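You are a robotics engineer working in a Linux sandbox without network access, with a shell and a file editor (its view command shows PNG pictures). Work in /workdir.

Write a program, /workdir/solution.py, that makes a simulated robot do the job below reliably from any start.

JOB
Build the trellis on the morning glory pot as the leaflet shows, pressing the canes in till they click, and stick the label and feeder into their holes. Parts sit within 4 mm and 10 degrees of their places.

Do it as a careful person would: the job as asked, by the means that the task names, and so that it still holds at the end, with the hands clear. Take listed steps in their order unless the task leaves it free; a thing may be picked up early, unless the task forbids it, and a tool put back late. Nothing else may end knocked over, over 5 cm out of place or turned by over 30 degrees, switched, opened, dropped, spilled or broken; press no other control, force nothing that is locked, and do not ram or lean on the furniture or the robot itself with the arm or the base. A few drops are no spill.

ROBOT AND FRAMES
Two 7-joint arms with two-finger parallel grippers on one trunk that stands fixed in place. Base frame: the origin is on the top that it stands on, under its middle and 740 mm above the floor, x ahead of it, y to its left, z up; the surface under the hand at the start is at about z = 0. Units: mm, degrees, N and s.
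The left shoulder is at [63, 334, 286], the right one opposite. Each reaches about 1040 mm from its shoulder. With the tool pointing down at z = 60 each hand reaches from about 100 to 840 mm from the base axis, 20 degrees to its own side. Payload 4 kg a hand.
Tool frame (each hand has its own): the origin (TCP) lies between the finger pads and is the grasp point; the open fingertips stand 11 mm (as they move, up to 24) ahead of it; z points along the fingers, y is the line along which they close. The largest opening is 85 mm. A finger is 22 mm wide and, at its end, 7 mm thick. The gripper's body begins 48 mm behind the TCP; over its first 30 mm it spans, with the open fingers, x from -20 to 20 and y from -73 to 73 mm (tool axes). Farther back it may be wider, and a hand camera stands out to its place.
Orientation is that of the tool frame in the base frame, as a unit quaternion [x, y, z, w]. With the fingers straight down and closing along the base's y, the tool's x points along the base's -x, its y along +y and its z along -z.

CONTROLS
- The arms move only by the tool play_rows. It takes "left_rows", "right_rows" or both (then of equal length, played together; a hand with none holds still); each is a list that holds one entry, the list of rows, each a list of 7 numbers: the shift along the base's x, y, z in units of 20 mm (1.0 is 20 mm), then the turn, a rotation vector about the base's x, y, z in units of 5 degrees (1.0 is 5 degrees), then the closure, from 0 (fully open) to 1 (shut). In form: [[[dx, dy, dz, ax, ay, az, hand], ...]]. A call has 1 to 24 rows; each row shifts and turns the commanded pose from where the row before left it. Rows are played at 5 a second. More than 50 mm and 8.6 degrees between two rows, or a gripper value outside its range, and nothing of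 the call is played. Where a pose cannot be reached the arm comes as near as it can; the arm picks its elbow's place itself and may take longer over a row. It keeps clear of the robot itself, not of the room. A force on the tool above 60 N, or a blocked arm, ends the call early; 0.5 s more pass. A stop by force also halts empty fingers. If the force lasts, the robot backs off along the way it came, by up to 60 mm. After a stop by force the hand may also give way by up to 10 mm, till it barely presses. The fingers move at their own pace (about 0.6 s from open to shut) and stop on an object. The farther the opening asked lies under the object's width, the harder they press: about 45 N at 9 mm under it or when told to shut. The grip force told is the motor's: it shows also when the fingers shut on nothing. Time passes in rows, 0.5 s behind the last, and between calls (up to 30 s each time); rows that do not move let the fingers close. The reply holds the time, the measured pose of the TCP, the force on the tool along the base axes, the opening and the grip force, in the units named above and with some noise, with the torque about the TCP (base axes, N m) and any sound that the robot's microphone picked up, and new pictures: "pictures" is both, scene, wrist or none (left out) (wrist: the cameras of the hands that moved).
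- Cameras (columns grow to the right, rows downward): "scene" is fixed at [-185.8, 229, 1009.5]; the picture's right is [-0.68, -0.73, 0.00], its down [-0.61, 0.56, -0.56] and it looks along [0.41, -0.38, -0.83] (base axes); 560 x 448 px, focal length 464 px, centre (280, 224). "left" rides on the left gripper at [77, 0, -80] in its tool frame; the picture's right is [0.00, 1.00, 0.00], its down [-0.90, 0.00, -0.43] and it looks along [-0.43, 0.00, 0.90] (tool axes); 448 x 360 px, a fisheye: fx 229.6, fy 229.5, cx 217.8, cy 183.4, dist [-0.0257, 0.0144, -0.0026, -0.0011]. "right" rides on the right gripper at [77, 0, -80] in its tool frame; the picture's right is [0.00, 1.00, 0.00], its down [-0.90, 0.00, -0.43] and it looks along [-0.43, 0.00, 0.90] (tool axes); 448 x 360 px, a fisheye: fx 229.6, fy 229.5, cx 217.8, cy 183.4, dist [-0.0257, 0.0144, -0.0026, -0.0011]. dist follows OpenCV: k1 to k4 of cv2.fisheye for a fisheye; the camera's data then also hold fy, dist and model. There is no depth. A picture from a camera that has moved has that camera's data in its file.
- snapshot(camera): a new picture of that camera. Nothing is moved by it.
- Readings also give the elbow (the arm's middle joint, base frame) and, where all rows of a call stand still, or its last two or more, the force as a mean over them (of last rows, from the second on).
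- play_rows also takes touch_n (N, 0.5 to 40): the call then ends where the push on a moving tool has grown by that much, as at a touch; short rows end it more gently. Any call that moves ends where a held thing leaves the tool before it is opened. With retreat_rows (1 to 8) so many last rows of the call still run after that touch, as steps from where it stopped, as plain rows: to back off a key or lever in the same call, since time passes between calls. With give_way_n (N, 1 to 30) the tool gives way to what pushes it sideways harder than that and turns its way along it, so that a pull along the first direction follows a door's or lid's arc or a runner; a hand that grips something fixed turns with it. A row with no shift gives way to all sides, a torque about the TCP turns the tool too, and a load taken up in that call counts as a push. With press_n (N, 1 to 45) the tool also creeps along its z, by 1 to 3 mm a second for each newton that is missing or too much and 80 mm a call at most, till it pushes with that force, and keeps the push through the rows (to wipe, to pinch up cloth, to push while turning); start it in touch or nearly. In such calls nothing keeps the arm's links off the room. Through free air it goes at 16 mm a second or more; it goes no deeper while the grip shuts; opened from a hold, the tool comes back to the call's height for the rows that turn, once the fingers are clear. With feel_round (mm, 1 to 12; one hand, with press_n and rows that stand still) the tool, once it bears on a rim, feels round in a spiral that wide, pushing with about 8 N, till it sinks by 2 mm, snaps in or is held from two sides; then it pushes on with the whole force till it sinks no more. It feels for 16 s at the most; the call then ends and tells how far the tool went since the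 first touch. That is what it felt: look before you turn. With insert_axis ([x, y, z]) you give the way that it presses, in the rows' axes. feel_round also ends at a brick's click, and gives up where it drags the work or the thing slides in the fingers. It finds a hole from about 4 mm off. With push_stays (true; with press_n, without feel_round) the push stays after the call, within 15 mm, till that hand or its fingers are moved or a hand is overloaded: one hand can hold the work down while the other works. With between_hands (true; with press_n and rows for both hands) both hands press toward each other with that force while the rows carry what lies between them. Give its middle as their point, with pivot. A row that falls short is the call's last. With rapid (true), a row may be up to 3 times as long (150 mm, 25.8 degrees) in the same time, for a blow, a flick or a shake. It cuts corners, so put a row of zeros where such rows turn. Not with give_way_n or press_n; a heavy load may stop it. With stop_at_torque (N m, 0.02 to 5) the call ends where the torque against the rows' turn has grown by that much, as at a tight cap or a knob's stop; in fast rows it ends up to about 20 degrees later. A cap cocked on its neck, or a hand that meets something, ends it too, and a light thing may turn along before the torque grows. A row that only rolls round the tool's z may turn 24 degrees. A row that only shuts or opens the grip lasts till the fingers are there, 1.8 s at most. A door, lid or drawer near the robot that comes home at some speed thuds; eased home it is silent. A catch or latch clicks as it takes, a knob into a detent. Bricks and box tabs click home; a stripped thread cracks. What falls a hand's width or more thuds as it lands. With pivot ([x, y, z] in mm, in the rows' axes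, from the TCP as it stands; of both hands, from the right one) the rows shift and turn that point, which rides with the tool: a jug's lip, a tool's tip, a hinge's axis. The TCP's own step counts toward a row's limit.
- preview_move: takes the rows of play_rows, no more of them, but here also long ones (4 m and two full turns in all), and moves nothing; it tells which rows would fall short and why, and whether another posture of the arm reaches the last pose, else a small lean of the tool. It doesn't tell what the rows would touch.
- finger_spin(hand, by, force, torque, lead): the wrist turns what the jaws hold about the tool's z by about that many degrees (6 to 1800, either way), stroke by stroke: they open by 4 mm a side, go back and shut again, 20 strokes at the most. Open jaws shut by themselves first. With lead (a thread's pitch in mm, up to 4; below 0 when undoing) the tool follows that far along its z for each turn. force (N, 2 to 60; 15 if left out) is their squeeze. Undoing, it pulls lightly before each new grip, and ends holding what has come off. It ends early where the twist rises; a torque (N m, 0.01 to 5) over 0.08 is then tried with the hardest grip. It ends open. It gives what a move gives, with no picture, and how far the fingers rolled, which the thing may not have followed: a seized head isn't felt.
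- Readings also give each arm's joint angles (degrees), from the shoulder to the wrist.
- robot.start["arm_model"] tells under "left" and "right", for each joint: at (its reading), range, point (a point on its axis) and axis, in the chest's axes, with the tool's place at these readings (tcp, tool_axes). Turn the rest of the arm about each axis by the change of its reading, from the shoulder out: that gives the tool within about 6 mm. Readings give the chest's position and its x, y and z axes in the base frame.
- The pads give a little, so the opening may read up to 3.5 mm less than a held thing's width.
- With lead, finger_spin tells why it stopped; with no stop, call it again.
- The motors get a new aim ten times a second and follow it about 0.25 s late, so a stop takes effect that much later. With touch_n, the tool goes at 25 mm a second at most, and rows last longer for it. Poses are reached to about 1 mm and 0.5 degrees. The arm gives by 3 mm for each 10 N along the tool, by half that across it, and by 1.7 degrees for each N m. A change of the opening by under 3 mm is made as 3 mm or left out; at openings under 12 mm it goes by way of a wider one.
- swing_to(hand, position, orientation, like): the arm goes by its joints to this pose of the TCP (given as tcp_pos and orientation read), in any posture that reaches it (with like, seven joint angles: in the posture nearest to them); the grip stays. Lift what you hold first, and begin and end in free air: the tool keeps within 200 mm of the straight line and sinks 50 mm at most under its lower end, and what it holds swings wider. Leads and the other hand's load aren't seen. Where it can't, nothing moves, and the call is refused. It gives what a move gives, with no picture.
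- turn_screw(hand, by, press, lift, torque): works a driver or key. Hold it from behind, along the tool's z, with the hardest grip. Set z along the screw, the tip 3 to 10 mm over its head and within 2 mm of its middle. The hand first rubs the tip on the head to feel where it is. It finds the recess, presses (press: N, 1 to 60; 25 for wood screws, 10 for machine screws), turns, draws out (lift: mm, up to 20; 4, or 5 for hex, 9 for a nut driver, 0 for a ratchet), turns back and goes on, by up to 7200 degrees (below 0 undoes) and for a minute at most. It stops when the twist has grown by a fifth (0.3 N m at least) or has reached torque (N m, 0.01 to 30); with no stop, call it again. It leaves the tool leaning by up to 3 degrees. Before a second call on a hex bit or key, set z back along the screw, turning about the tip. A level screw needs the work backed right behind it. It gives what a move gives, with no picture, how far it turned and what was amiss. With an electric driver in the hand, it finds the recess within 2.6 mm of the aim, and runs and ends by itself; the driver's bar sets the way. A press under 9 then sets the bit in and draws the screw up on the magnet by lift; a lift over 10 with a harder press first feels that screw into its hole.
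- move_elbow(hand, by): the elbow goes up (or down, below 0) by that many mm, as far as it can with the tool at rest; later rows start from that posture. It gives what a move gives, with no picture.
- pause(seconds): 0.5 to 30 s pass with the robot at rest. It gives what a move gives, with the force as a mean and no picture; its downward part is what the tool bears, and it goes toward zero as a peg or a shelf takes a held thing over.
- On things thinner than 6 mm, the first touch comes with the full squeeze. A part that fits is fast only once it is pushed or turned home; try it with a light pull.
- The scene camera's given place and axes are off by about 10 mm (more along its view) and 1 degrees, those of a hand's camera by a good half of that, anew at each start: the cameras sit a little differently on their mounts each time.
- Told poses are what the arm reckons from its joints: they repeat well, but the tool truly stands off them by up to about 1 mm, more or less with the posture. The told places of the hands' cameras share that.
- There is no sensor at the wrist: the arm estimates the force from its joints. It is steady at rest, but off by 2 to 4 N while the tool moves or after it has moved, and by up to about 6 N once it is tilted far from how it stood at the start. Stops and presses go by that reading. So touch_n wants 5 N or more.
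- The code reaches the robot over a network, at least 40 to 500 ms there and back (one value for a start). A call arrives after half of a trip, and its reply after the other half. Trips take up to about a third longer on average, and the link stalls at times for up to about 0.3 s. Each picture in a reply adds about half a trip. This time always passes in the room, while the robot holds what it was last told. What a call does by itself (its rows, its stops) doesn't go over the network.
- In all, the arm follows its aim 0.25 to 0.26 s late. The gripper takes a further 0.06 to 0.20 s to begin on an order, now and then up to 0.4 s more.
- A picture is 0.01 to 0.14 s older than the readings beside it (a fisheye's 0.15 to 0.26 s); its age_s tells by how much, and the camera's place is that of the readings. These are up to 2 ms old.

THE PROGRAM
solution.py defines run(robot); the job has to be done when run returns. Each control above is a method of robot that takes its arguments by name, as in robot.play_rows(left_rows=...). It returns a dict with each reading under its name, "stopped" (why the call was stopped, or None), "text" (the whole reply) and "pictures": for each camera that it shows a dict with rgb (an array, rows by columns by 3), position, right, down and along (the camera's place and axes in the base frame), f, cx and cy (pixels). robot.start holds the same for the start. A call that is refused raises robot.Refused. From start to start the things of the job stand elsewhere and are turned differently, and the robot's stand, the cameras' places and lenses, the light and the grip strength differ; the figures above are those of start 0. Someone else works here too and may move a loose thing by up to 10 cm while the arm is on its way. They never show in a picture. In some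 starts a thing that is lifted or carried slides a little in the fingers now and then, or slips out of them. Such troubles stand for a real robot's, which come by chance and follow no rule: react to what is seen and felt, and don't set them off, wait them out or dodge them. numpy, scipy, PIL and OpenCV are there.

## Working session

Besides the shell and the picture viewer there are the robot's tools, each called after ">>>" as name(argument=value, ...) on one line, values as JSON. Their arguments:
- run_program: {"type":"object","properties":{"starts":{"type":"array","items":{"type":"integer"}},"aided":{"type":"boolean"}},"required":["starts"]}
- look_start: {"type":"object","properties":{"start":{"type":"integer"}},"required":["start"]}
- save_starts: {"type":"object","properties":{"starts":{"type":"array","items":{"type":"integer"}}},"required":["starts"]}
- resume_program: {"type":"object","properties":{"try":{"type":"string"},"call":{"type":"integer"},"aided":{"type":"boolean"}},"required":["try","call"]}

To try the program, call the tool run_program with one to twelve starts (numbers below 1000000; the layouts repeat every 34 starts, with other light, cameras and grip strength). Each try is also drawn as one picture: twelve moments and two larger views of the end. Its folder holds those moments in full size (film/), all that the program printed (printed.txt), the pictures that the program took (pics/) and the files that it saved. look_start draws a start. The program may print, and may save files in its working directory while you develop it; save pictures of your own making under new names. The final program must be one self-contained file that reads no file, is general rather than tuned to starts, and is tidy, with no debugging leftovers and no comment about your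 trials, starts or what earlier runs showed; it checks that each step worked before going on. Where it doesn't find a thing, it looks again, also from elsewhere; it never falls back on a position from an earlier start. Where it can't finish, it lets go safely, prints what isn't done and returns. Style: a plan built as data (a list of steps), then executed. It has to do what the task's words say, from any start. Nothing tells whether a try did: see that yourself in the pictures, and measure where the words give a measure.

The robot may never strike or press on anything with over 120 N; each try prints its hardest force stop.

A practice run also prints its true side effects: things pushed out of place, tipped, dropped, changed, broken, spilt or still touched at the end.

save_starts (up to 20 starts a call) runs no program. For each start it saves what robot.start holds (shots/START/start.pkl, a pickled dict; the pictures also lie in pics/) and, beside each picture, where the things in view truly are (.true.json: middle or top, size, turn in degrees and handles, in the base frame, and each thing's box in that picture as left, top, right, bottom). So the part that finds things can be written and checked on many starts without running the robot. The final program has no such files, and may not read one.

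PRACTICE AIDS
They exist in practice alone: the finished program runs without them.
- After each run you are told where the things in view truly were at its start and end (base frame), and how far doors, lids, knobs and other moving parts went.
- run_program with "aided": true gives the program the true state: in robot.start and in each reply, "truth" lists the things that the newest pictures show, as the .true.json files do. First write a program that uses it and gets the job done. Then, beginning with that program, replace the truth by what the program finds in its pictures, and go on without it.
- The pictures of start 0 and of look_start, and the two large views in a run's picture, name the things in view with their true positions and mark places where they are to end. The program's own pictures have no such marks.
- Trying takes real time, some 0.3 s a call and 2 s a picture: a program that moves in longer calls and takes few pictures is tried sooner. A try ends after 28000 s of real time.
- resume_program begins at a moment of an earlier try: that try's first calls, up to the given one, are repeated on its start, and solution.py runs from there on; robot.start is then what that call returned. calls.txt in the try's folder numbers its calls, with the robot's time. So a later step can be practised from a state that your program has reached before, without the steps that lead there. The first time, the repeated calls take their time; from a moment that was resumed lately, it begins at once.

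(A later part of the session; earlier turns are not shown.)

```bash
cd /workdir && cat src/f_cell.py; cat dev/x0.py dev/x1.py dev/logwrap.py dev/full.py
```

```text
# ---------------------------------------------------------------- the work place

CAMERA_IN_TOOL = frame((77, 0, -80), Rotation.from_matrix(
    np.column_stack([Y, (-0.9026, 0, -0.4306), (-0.4306, 0, 0.9026)])).as_matrix())
ABOVE_ALL, ABOVE_SMALL_PARTS, ABOVE_FLAT_PARTS = 280.0, 125.0, 35.0


def kind_of(name):
    return name.split()[0]


def viewpoint(target, distance, azimuth, elevation, upside_down):
    """The tool pose from which the camera sees the target a little above its fingers."""
    sight = -direction(azimuth, elevation)
    right = direction(azimuth + (90 if upside_down else -90), 0)
    camera = frame(target - distance * sight, np.column_stack([right, np.cross(sight, right), sight]))
    return camera @ turn(X, -9) @ inverse(CAMERA_IN_TOOL)


def body_balls(kind, pose):
    """Balls (x, y, z, radius) that cover a thing."""
    if kind in HOOPS:
        balls = [(*corner(a, 6), 10) for a in range(0, 360, 9)]
    else:
        balls = {"pot": [(0, 0, 62, 82), (22, 0, 165, 48)],
                 "leaflet": [(z / 2 - 71, y, z - 5, 36) for y in range(-180, 181, 45) for z in range(30, 265, 45)],
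                 "label": [(0, 0, z, 8) for z in (6, 20, 34, 48)] + [(0, y, 72, 18) for y in (-12, 12)],
                 "feeder": [(0, 0, z, 6) for z in (5, 17, 29)] + [(0, 0, z, 13) for z in (50, 67, 84, 101)],
                 "cane": [(0, 0, z, 8) for z in np.linspace(6, CANE_LENGTH - 6, 22)]}[kind]
    balls = np.array(balls, float)
    return np.column_stack([carry(pose, balls[:, :3]), balls[:, 3]])


def blocks_of(kind, pose):
    """Upright obstacles that cover a thing."""
    if kind == "pot":
        return ([block(pose, RIM_TOP, radius=85), block(pose @ shift(19, -3), 152, (14, 31), 12),
                 block(pose @ shift(23, 4.5) @ turn(Z, 27), 180, (33, 12), 7), block(pose @ shift(25, 1), 212, (7, 18), 12)]
                + [block(pose @ frame(corner(a, 0)), RIM_TOP, radius=11) for a in CORNERS])
    if kind == "leaflet":
        return [block(pose @ shift(near / 2), top, ((200 - near) / 2, 215))
                for near, top in ((0, 30), (15, 70), (35, 130), (65, 200), (100, 275))]
    if kind == "holder":
        return [block(pose, 36, (22, 92))]
    if kind in HOOPS:
        return [block(pose, body_balls(kind, pose)[:, 2].max() + 6, radius=104)]
    if kind == "label" and pose[2, 2] > 0.9:
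        return [block(pose, pose[2, 3] + LABEL_LENGTH, (0, 24), 2)]
    foot, head = carry(pose, [0 * Z, LENGTH[kind] * Z])
    radius = {"cane": 6, "feeder": 12, "label": 25}[kind]
    top = max(foot[2], head[2]) + min(radius, 12) * np.hypot(*pose[:2, 2])
    return [block(frame((foot + head) / 2) @ turn(Z, heading(head - foot)), top,
                  (np.hypot(*(head - foot)[:2]) / 2, 0), radius)]


class Cell:
    """Both hands and what is known of the things round them."""

    def __init__(self, robot):
        readings = {key: value for key, value in robot.start.items() if key != "pictures"}
        self.hands = [Hand(robot, name, readings) for name in ("left", "right")]
        self.things, self.seats = {}, {}    # poses: in the base frame; of fitted parts, in the pot's frame
        self.first_views = [self.view_of(hand, robot.start["pictures"][hand.name]) for hand in self.hands]
        self.floor, self.walls = ABOVE_ALL, None
        self.measure_table(self.first_views)

    def measure_table(self, views):
        far, right = table_edges(views)
        self.walls = (far, right - 10)

    def set_pot(self, pose):
        self.things["pot"] = pose = shift(*pose[:2, 3]) @ turn(Z, heading(pose[:2, 0]))
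        self.things.update({name: pose @ seat for name, seat in self.seats.items()})

    def other(self, hand):
        return self.hands[hand is self.hands[0]]

    def by_distance(self, point):
        return sorted(self.hands, key=lambda hand: np.linalg.norm(hand.arm.shoulder - point))

    # ------------------------------------------------ moving

    @staticmethod
    def loaded_balls(hand):
        balls = gripper_balls(hand.width)
        return np.vstack([balls, body_balls(kind_of(hand.load), inverse(hand.grasp))]) if hand.load else balls

    def blocks(self, hand, ignore=()):
        mast = [block(np.eye(4), 1200, radius=45), block(np.eye(4), 80, (90, 30), 5),
                block(frame(self.other(hand).arm.shoulder), 350, radius=70)]
        away = [*ignore, *(h.load for h in self.hands)]
        return mast + [b for name, pose in self.things.items() if name not in away for b in blocks_of(kind_of(name), pose)]

    def space(self, hand):
        """What the hand and its load must avoid on the way."""
        other = self.other(hand)
        return Space(hand.arm, self.loaded_balls(hand), self.blocks(hand), self.walls, self.floor,
                     other.balls(self.loaded_balls(other)))

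    def work_space(self, hand, opening, part, watched=False):
        """What the hand must avoid while it handles the part, the other arm being parked or about to watch."""
        shoulder = self.other(hand).arm.shoulder
        blocks = self.blocks(hand, [part]) + [block(frame(shoulder), 750, radius=90)]
        room = None
        if watched:
            pot = self.things["pot"][:3, 3]
            room = np.linspace(pot + 200 * unit(shoulder - pot) + 200 * Z, shoulder + 300 * Z, 5)
        return Space(hand.arm, gripper_balls(opening), blocks, self.walls, 0.0, room=room)

    def travel(self, hand, ranked):
        """Swings to the first posture of a well ranked way that it finds a path to; returns its option."""
        space, goals = self.space(hand), []
        for way in ranked:
            if len(goals) < 30 and all(np.abs(way[2] - goal[2]).max() > 10 + len(goals) for goal in goals):
                goals += [way] if min(space.clearance(way[2][None])) > -3 else []
        route = goals and space.route(hand.joints, np.array([g[2] for g in goals]), np.array([g[0] for g in goals]))
        if not route:
            raise NoWay(f"the {hand.name} hand has no free way")
        _, which, posture = goals[route[0]]
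        if np.abs(posture - hand.joints).max() > 0.5:
            hand.parked = False
            hand.free_height = 0.0
            hand.swing(route[1])
        hand.free_height = hand.aim[2, 3]
        return which

    def park(self, hand):
        """Takes the hand up and to its own side, away from the work."""
        if not hand.parked:
            side, above_base = np.sign(hand.arm.shoulder[1]), hand.arm.shoulder * [1, 1, 0] + 540 * Z
            options = [(0.3 * abs(azimuth - 60), [frame(above_base) @ turn(Z, side * azimuth) @ shift(330) @ turn(Y, 145) @ turn(Z, roll)])
                       for azimuth in range(-15, 76, 15) for roll in range(0, 360, 45)]
            self.travel(hand, self.space(hand).rank(options, hand.joints, 12))
            hand.parked = True

    # ------------------------------------------------ looking

    def view_of(self, hand, picture):
        return View(picture, hand.camera, map(np.concatenate, zip(*(h.silhouette() for h in self.hands))))

    def look(self, hand):
        hand.rest()
        return self.view_of(hand, hand.call("snapshot", camera=hand.name)["pictures"][hand.name])

    def past_known(self, view):
        """The view without what the leaflet, the pot and the fitted parts hide."""
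        balls = [body_balls(kind_of(name), self.things[name]) for name in ("leaflet", "pot", *self.seats) if name in self.things]
        return view.behind(np.vstack(balls)[:, :3], np.vstack(balls)[:, 3]) if balls else view

    def look_at(self, hand, target, distances, elevations, sights=(), dislike=lambda way: 0, seen=None):
        """A picture of the target; the first distance and elevation are liked best.

        The first of the sights must be in free view, the others should be; the thing named seen hides nothing.
        """
        space, options = self.space(hand), []
        hiding, other_arm = replace(space, blocks=self.blocks(hand, [seen]), floor=-50), self.other(hand).silhouette()
        steps = np.r_[np.arange(14.0, 60, 5), np.arange(60.0, 450, 15)][:, None]
        for distance, elevation, azimuth in itertools.product(distances, elevations, range(0, 360, 15)):
            way = direction(azimuth, elevation)
            cost = 0.1 * abs(distance - distances[0]) + 0.4 * abs(elevation - elevations[0]) + dislike(way)
            for number, sight in enumerate(sights):
                ray = sight + np.minimum(steps, distance - 30) * unit(target + distance * way - sight)
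                if min(hiding.gaps(ray).min(), ball_gap(ray, np.zeros(len(ray)), *other_arm)) < 1:
                    cost += 25 if number else np.inf
            if np.isfinite(cost):
                options += [(cost + 3 * flip, [viewpoint(target, distance, azimuth, elevation, flip)]) for flip in (0, 1)]
        self.travel(hand, space.rank(options, hand.joints, 15) if options else [])
        return self.look(hand)

    def look_round(self, hand, target, count, spread, distances, elevations, sights=(), earlier=()):
        """Pictures of the target from directions that differ, if possible, by the spread, also from earlier ones."""
        views = []

        def sameness(way):
            angles = np.array([angle_between(way, view.pose[:3, 3] - target) for view in (*earlier, *views)])
            return 1.5 * np.maximum(spread - np.minimum(angles, 180 - angles), 0).sum()

        for _ in range(count):
            views.append(self.look_at(hand, target, distances, elevations, sights, sameness))
        return views

    def spot(self, name, views, fallen=False):
        """Notes where the thing is if the views show it."""
        kind = kind_of(name)
        found = find(views if kind in ("pot", "leaflet") else list(map(self.past_known, views)), kind, fallen)
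        if found is not None and kind == "pot":
            self.set_pot(found)
        elif found is not None:
            self.things[name] = found
        return found is not None

    def search(self, name, near, fallen=False):
        """Looks over the table, place by place, until the thing is found."""
        places = [np.array([x, y, 0.0]) for x in (250, self.walls[0] - 180) for y in np.arange(self.walls[1] + 220, 600, 280)]
        for place in [near * [1, 1, 0]] + sorted(places, key=lambda place: np.linalg.norm(place - near)):
            for hand in self.by_distance(place):
                try:
                    if not hand.load:
                        self.park(self.other(hand))
                        view = self.look_at(hand, place, (420, 500, 580), (80, 65, 50))
                        if self.spot(name, [view], fallen):
                            return
                        break
                except Trouble:
                    continue
        raise Trouble(f"the {name} is not to be seen")

    def calibrate(self, hand):
        """Finds how the hand's camera sits on its mount, from pictures all round the pot."""
        self.park(self.other(hand))
        views = self.look_round(hand, carry(self.things["pot"], 110 * Z), 4, 50, (220, 260, 310, 380), (60, 75, 45, 35))
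        pot, = fit(views, [Guess("pot", self.things["pot"], (20, 20, 0.3, 0, 0, 10))], 16, calibrate=True)
        if pot.support < 0.6:
            hand.camera.mount = np.eye(4)
            self.spot("pot", views[-1:])
            raise Trouble(f"the {hand.name} camera's pictures of the pot don't agree")
        hand.camera.calibrated = True
        self.set_pot(pot.pose)
        return views


OUTLINES['top']=lambda eye:[('green',cane_top(eye))]
def setup(robot,path):
    global ROB
    ROB=robot=Logged(robot); robot.quiet=True; robot.busy=lambda:["yellow hoop","red hoop"]
    b,k=restore(robot,path)
    for h in b.cell.hands: h.aim=h.pose; h.closure=1.0 if h.width<20 else 0.0; h.parked=False
    return b
class Probe:
    def __init__(s,b,hand,kind,pot,hoop):
        s.b,s.hand,s.kind=b,hand,kind; s.pot=pot; s.hoop=hoop; s.grasp=None; s.k=0
    def __call__(s,tag,pic=False):
        c=s.b.cell; V=[c.look(h) for h in c.hands]; h=s.hand
        if s.grasp is not None: s.hoop=h.pose@inverse(s.grasp)
        t,g=_fit(V,[Guess('tips',s.pot,(3,3,0.5,0,0,1.5)),Guess(s.kind,s.hoop,(4,4,8,3,3,2))],5,stray=0.7)
        s.pot=t.pose; s.hoop=g.pose; s.grasp=inverse(g.pose)@h.pose; out=[]
        for a in CORNERS:
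            u,=_fit(V,[Guess('top',s.pot@frame(corner(a,85)),(1.5,1.5,0.3,0,0,0))],1,stray=0.01)
            out.append(np.r_[(carry(g.pose,corner(a,0))-carry(u.pose,255*Z))[:2],carry(g.pose,corner(a,0))[2]-340])
        T={a['name'][-3:]:(a['centre'],a['yaw'],a['tilt']) for a in ROB.truth if a['name'] in('morning glory pot',s.kind+' hoop')}
        print(tag,'F',h.force,'hoop',six(g.pose)[:3].round(1),round(heading(g.pose[:2,0]),2),'tips',six(t.pose)[:2].round(1),round(heading(t.pose[:2,0]),2),'eyes',' '.join(str(o.round(1)) for o in out),'ct',[a['tilt'] for a in ROB.truth if 'cane' in a['name'] and a['centre'][2]>100],T.get('pot'))
        return np.array(out)
def mv(h,*six_,**k): return h.play([np.array(six_+(0,)*(6-len(six_)),float)],**k)
def both(L,R,steps,**feel):
    rows={h.name+'_rows':[[[*map(float,np.array(s,float)/[20,20,20,5,5,5]),h.closure] for s in steps]] for h in (L,R)}
    r=L.call('play_rows',**rows,**feel)
    for h in (L,R):
        for s in steps: h.aim=stepped(h.aim,np.array(s,float))
        if r['stopped']: h.aim=h.pose
    return r
def run(robot):
    b=setup(robot,'/workdir/runs/012_start9/state7.pkl'); L,R=b.cell.hands; c=b.cell
    P=Probe(b,R,'yellow',b.cell.things['pot'],shift(405.3,-409.8,348)@turn(Z,-0.7))
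    P('start'); R.load='yellow'; R.grasp=P.grasp
    goal=shift(*P.pot[:2,3],342)@turn(Z,heading(P.pot[:2,0]))@P.grasp
    R.line(raised(R.aim,4)); R.steer(goal,5); P('aligned')
    R.open_to(20); R.load=None; R.line(raised(R.aim,45)); R.open_to(13.5)
    def Q(tag): P.grasp=None; return P(tag)
    c.look_at(L,carry(P.pot,320*Z),(380,420,460),(25,15,35))
    e=Q('free'); axes=R.aim[:3,:3].copy()
    for k in range(16):
        i=np.argmax(e[:,2]); a=CORNERS[i]; over=frame(carry(P.pot,corner(a,352+24)),axes)
        R.line(raised(over,22),40); R.steer(raised(over,e[i,2]+2),3); R.rest(); f0=R.force[2]; log=[]
        target=np.sort(e[:,2])[1]-6
        for j in range(12):
            mv(R,0,0,-2); z=R.pose[2,3]-376; log.append(f'{z:.1f}:{R.force[2]-f0:.0f}')
            if R.force[2]-f0>22 or z<target: break
        print('push',a,' '.join(log))
        R.line(raised(over,22)); P.hoop=raised(P.hoop,(z-e[i,2])/3); e=Q('   ')
        y=[t for t in ROB.truth if 'yellow' in t['name']]
        if y and y[0]['centre'][2]<305: print(y); break
    ROB.save()
import pickle, time, traceback, os
np.set_printoptions(precision=2,suppress=True,linewidth=220)
def six(p): return step_between(np.eye(4),p)
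class Logged:
    def __init__(s,r): s.r=r; s.start=r.start; s.Refused=r.Refused; s.n=0; s.log=[]; s.truth=r.start.get('truth'); s.quiet=False; s.fits=[]; s.known=list(s.truth or []); s.busy=lambda:[]
    def __getattr__(s,name):
        def f(**kw):
            try: r=getattr(s.r,name)(**kw)
            except s.r.Refused as e:
                print('   REFUSED',name,str(e)[:200]); raise
            s.n+=1
            if r.get('truth'):
                for a in r['truth']:
                    o=[b for b in s.known if b['name']==a['name']]
                    if a['name']!='green cane':
                        if o and np.abs(np.array(a['centre'])-o[0]['centre']).max()>2.5 and a['name'] not in s.busy(): print('  MOVED',a['name'],o[0]['centre'],o[0]['yaw'],'->',a['centre'],a['yaw'],a['tilt'])
                        s.known=[b for b in s.known if b['name']!=a['name']]+[a]
                s.truth=r['truth']
            if name=='snapshot':
                s.log.append((s.n,kw['camera'],r['pictures'][kw['camera']],r.get('truth'))); s.quiet or print(f'   #{s.n} snap {kw["camera"]}'); return r
            h=kw.get('hand') or ('left' if 'left_rows' in kw else 'right' if 'right_rows' in kw else None)
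            ex=[l[:110] for l in r['text'].split('\n') if l and not l.startswith(('left_','right_','chest','time','hardest','stops so','pictures')) and 'allow a turn' not in l]
            if h and (ex or name!='swing_to' and not s.quiet):
                o={k:v for k,v in kw.items() if k not in('hand','left_rows','right_rows','position','orientation','like')}
                print(f"   #{s.n} t{r['time']} {name[:5]} {h[0]} {o or ''} p{r[h+'_tcp_pos']} F{r[h+'_contact_force']} w{r[h+'_grip_width']}/{r[h+'_finger_force']}",ex or '')
            elif ex: print('   #',s.n,name,ex)
            return r
        return f
    def save(s): pickle.dump(dict(log=s.log,fits=s.fits),open('log.pkl','wb'))
TRUE={'pot':'morning glory pot','label':'plant label','feeder':'plant feeder','cane':'green cane','yellow':'yellow hoop','red':'red hoop','leaflet':'trellis leaflet','tips':'morning glory pot'}
def versus(truth,g):
    c=[a for a in truth or [] if a['name']==TRUE[g.kind]]
    m=carry(g.pose,{'pot':106,'tips':106,'yellow':6,'red':6}.get(g.kind,LENGTH.get(g.kind,0)/2)*Z)
    if not c: return f'at {m}'
    a=min(c,key=lambda a:np.linalg.norm(a['centre']-m))
    return f"at {m} err {m-a['centre']} yaw {heading(g.pose[:2,0]):.1f}/{a['yaw']} tilt {angle_between(g.pose[:3,2],Z):.1f}/{a['tilt']}"
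ROB=None; _fit=fit
def show(name,g): print(f'  fit{getattr(g,"no","")} {name} {g.kind} sup {g.support:.2f} v{g.votes} moved {g.moved}',versus(ROB.truth,g))
def fit(views,guesses,*a,**k):
    import sys
    before=[g.pose.copy() for g in guesses]; out=_fit(views,guesses,*a,**k); f=sys._getframe(1); names=[]
    while f and len(names)<6: names.append(f.f_code.co_name); f=f.f_back
    if 'find' not in names:
        ROB.fits.append((ROB.n,names[0],[(next((n for n,_,p,_ in ROB.log if p is v.lens),0),v.camera.mount.copy(),v.depth.astype('f2') if 0 else None) for v in views],[(g.kind,b,g.pose.copy(),g.doubt,g.hidden_below) for g,b in zip(guesses,before)]))
        for g,b in zip(guesses,before):
            g.no=len(ROB.fits)-1; g.moved=six(inverse(b)@g.pose)
            if names[0] not in('measure','thread','check_seated'): show(names[0],g)
    return out
def note(name,x):
    if name=='steered': print('  steered error',step_between(x[1],x[0].pose),'aim',step_between(x[1],x[0].aim))
    elif name=='eyes': show(f'eyes {x[1]} after wiggle {x[2]}',x[0])
    else:
        for g in x: show(name,g)
def dump(b,k):
    c=b.cell
    pickle.dump(dict(k=k,n=ROB.n,job={a:v for a,v in vars(b).items() if a!='cell'},cell={a:v for a,v in vars(c).items() if a not in('hands','first_views')},
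        hands=[dict(mount=h.camera.mount,gain=h.camera.gain,cal=h.camera.calibrated,parked=h.parked,load=h.load,grasp=h.grasp,closure=h.closure,aim=h.aim) for h in c.hands]),open(f'state{k}.pkl','wb'))
    print(f'=== step {k} at call {ROB.n}:',PLAN[k].title)
def restore(robot,path):
    d=pickle.load(open(path,'rb')); st=pickle.load(open('/workdir/shots/5/start.pkl','rb'))
    robot.start=dict(robot.start,pictures=st['pictures']); b=Builder(robot); vars(b).update(d['job']); vars(b.cell).update(d['cell']); robot.n=d['n']
    for h,e in zip(b.cell.hands,d['hands']):
        h.camera.mount,h.camera.gain,h.camera.calibrated,h.parked,h.load,h.grasp,h.closure,h.aim=[e[k] for k in('mount','gain','cal','parked','load','grasp','closure','aim')]
    return b,d['k']
RESUME=None
def run(robot):
    global ROB
    ROB=robot=Logged(robot)
    b,k0=restore(robot,RESUME) if RESUME else (Builder(robot),0)
    res='DONE'; t0=time.time()
    try:
        for k,step in list(enumerate(PLAN))[k0:]:
            robot.busy=lambda: [TRUE[kind_of(step.arguments[0])]] if step.arguments else []
            dump(b,k)
            if not carry_out(b,step): res='GAVE UP at '+step.title; break
    except Exception: print(traceback.format_exc()); res='CRASH'
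    robot.save(); print('RESULT',res,f'real {time.time()-t0:.0f}s cpu {time.process_time():.0f}s')
```

```bash
cd /workdir && ls runs v | head -120; ls runs/027_start9 runs/027_start9/film; cat runs/027_start9/printed.txt | cut -c1-330 | head -60
```

```text
runs:
003_start5
004_start5
005_start20
005_start5
006_start5
007_start5
008_start5
009_start5
010_start5
011_start5
012_start5
012_start6
012_start9
013_start9
014_start9
015_start9
016_start9
017_start9
018_start9
019_start9
020_start9
021_start9
022_start9
023_start9
024_start9
025_start9
026_start9
027_start9

v:
a.png
b.png
sc0.png
sc1.png
sc2.png
runs/027_start9:
calls.txt
film
film.png
pics
printed.txt
solution.py

runs/027_start9/film:
00_921s.png
01_921s.png
02_970s.png
03_970s.png
04_970s.png
05_1021s.png
06_1021s.png
07_1076s.png
08_1076s.png
09_1076s.png
10_1106s.png
11_1106s.png
start F [-2.9 -0.4  1. ] hoop [ 405.  -410.   342.3] -0.71 tips [ 404.8 -410.2] -0.25 eyes [ 0.4 -0.7  1.6] [0.8 0.8 2.2] [ 0.9 -0.3  3. ] [-0.8  0.2  2.5] ct [0, 0, 0, 0] ([405.0, -410.0, 106.0], -90.0, 0)
aligned F [-1.4  0.2 -1.4] hoop [ 405.2 -410.5  342.1] -0.54 tips [ 404.8 -410.1] -0.25 eyes [ 0.5 -1.2  2.1] [ 0.9 -0.1  2. ] [ 1.2 -0.9  2.1] [-0.3 -0.2  2.2] ct [0, 0, 0, 0] ([405.0, -410.0, 106.0], -90.0, 0)
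free F [-2.2 -0.2 -3.2] hoop [ 404.8 -410.6  338.6] -0.49 tips [ 404.3 -409.9] -0.35 eyes [ 0.7 -0.3 -3. ] [ 1.6 -1.6 -2.7] [ 1.9 -1.   0.3] [-0.6 -0.1 -0. ] ct [0, 0, 0, 0] ([405.0, -410.0, 106.0], -90.0, 0)
push 225 0.8:3 -2.3:3 -2.6:6 -3.6:7 -4.7:8 -8.5:6 -8.5:8 -9.4:10
    F [-0.8 -0.2 -0.6] hoop [ 405.  -410.6  327.5] -0.54 tips [ 403.9 -410.1] -0.39 eyes [  1.    1.1 -12.4] [  2.   -1.9 -12.9] [  0.5   0.3 -12.6] [  1.7  -1.8 -12. ] ct [0, 0, 0, 0] ([405.0, -410.0, 106.0], -90.0, 0)
push 315 -12.2:0 -13.9:1 -15.9:1 -18.0:1 -19.5:1
    F [-1.9  0.2 -4. ] hoop [ 404.5 -409.6  328.4] -0.24 tips [ 403.9 -410.1] -0.41 eyes [  0.8  -0.1 -10.6] [ 1.8 -0.6 -2.1] [  1.7   1.2 -12.5] [  0.9   1.5 -21. ] ct [0, 0, 0, 0] ([405.0, -410.0, 106.0], -90.0, 0)
push 135 -2.8:0 -4.9:1 -6.8:1 -8.8:1 -11.1:1 -11.5:4 -13.4:5 -13.7:9 -15.5:9 -17.6:9 -19.5:9
    F [-0.9 -0.3 -2.9] hoop [ 405.  -409.8  323.1] -0.57 tips [ 404.  -410.2] -0.05 eyes [  1.6   0.8 -11.7] [  2.4   1.7 -20.2] [  0.2   2.  -22. ] [  0.4  -1.5 -13.6] ct [0, 0, 0, 0] ([405.0, -410.0, 106.0], -90.0, 0)
push 45 -12.5:0 -14.5:0 -16.5:1 -18.2:1 -20.3:1 -22.4:1 -24.3:2 -26.2:1
    F [-2.4 -1.1 -2. ] hoop [ 405.1 -410.1  312. ] -0.94 tips [ 404.2 -410.3] -0.25 eyes [  2.3  -0.  -26.8] [  3.1   1.3 -31.5] [  1.7   2.7 -29.2] [ -0.    1.5 -24.5] ct [0, 0, 0, 0] ([405.0, -410.0, 106.0], -90.0, 0)
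push 315 -23.1:0 -25.3:1 -27.1:0 -29.1:0 -31.0:0 -32.2:0 -34.2:1 -35.0:4 -35.7:4
    F [-1.   0.4 -0.9] hoop [ 404.1 -410.4  307.4] -0.29 tips [ 403.9 -410.6] -0.3 eyes [  0.1  -0.6 -34.6] [  0.6  -1.1 -27. ] [  0.9   0.5 -30.5] [  0.9  -0.1 -38.1] ct [0, 0, 0, 0] ([405.0, -410.0, 106.0], -90.0, 0)
push 135 -23.1:0 -24.8:0 -27.1:-0 -28.5:2 -30.1:2 -31.8:3 -33.1:4 -33.9:8 -34.8:11 -35.3:13 -35.5:18 -35.8:22
    F [-1.4  0.8 -1.8] hoop [ 405.3 -410.4  309.2] 0.06 tips [ 404.7 -410.1] -0.67 eyes [  1.6  -0.9 -31.3] [  1.3   1.  -36.2] [  1.3   0.4 -30.2] [  1.2  -0.9 -25.3] ct [0, 0, 0, 0] ([405.0, -410.0, 106.0], -90.0, 0)
push 315 -26.2:0 -27.9:0 -30.1:-0 -32.0:1 -34.5:0 -36.3:0 -37.7:0
    F [-2.2  0.2 -1.5] hoop [ 404.  -409.7  301.1] -0.71 tips [ 404.1 -410.4] -0.42 eyes [  0.   -0.1 -41.8] [  0.9  -0.  -35.4] [  0.9   1.4 -36. ] [  0.    0.6 -42.4] ct [0, 0, 0, 0] ([405.0, -410.0, 106.0], -90.0, 0)
push 135 -33.8:3 -34.2:6 -36.4:6 -37.7:6 -39.2:8 -40.1:11 -41.3:12 -42.4:15 -43.6:16 -44.7:18 -46.1:18 -47.3:19
    F [-2.1  0.2 -1.7] hoop [ 405.6 -410.3  299.3] -0.07 tips [ 404.2 -412.1] -1.01 eyes [  1.2   1.3 -42.8] [  1.4   1.4 -46.5] [  1.9   1.6 -38.7] [  2.5   1.  -35. ] ct [0, 0, 0, 0] ([405.0, -410.0, 106.0], -90.0, 0)
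push 315 -13.6:3 -13.8:6 -13.8:8 -13.9:9 -14.1:12 -14.2:17 -14.1:20 -14.3:22
  MOVED plant label [367.0, -392.0, 118.0] -91.0 -> [365.0, -389.0, 115.0] -92.0 0
  MOVED plant feeder [382.0, -451.0, 128.0] -7.0 -> [380.0, -447.0, 126.0] -8.0 3
  MOVED morning glory pot [408.0, -413.0, 108.0] -91.0 -> [406.0, -410.0, 106.0] -91.0 0
   #600 t1106.2 play_ r  p[468.4, -479.3, 396.2] F[-2.6, -1.2, -2.1] w13.9/0.1 ['stopped in row 3 (right hand): the held thing left the tool; the commanded pose is now the measured one']
Traceback (most recent call last):
  File "solution.py", line 1586, in run
    R.line(raised(over,22)); P.hoop=raised(P.hoop,(z-e[i,2])/3); e=Q('   ')
    ~~~~~~^^^^^^^^^^^^^^^^^
  File "solution.py", line 828, in line
    reply = self.play([way / count] * min(24, count - done), **feel)
  File "solution.py", line 820, in play
    raise Trouble(f"the {self.name} hand was stopped: {reply['stopped']}")
<run_path>.Trouble: the right hand was stopped: stopped in row 3 (right hand): the held thing left the tool; the commanded pose is now the measured one
```

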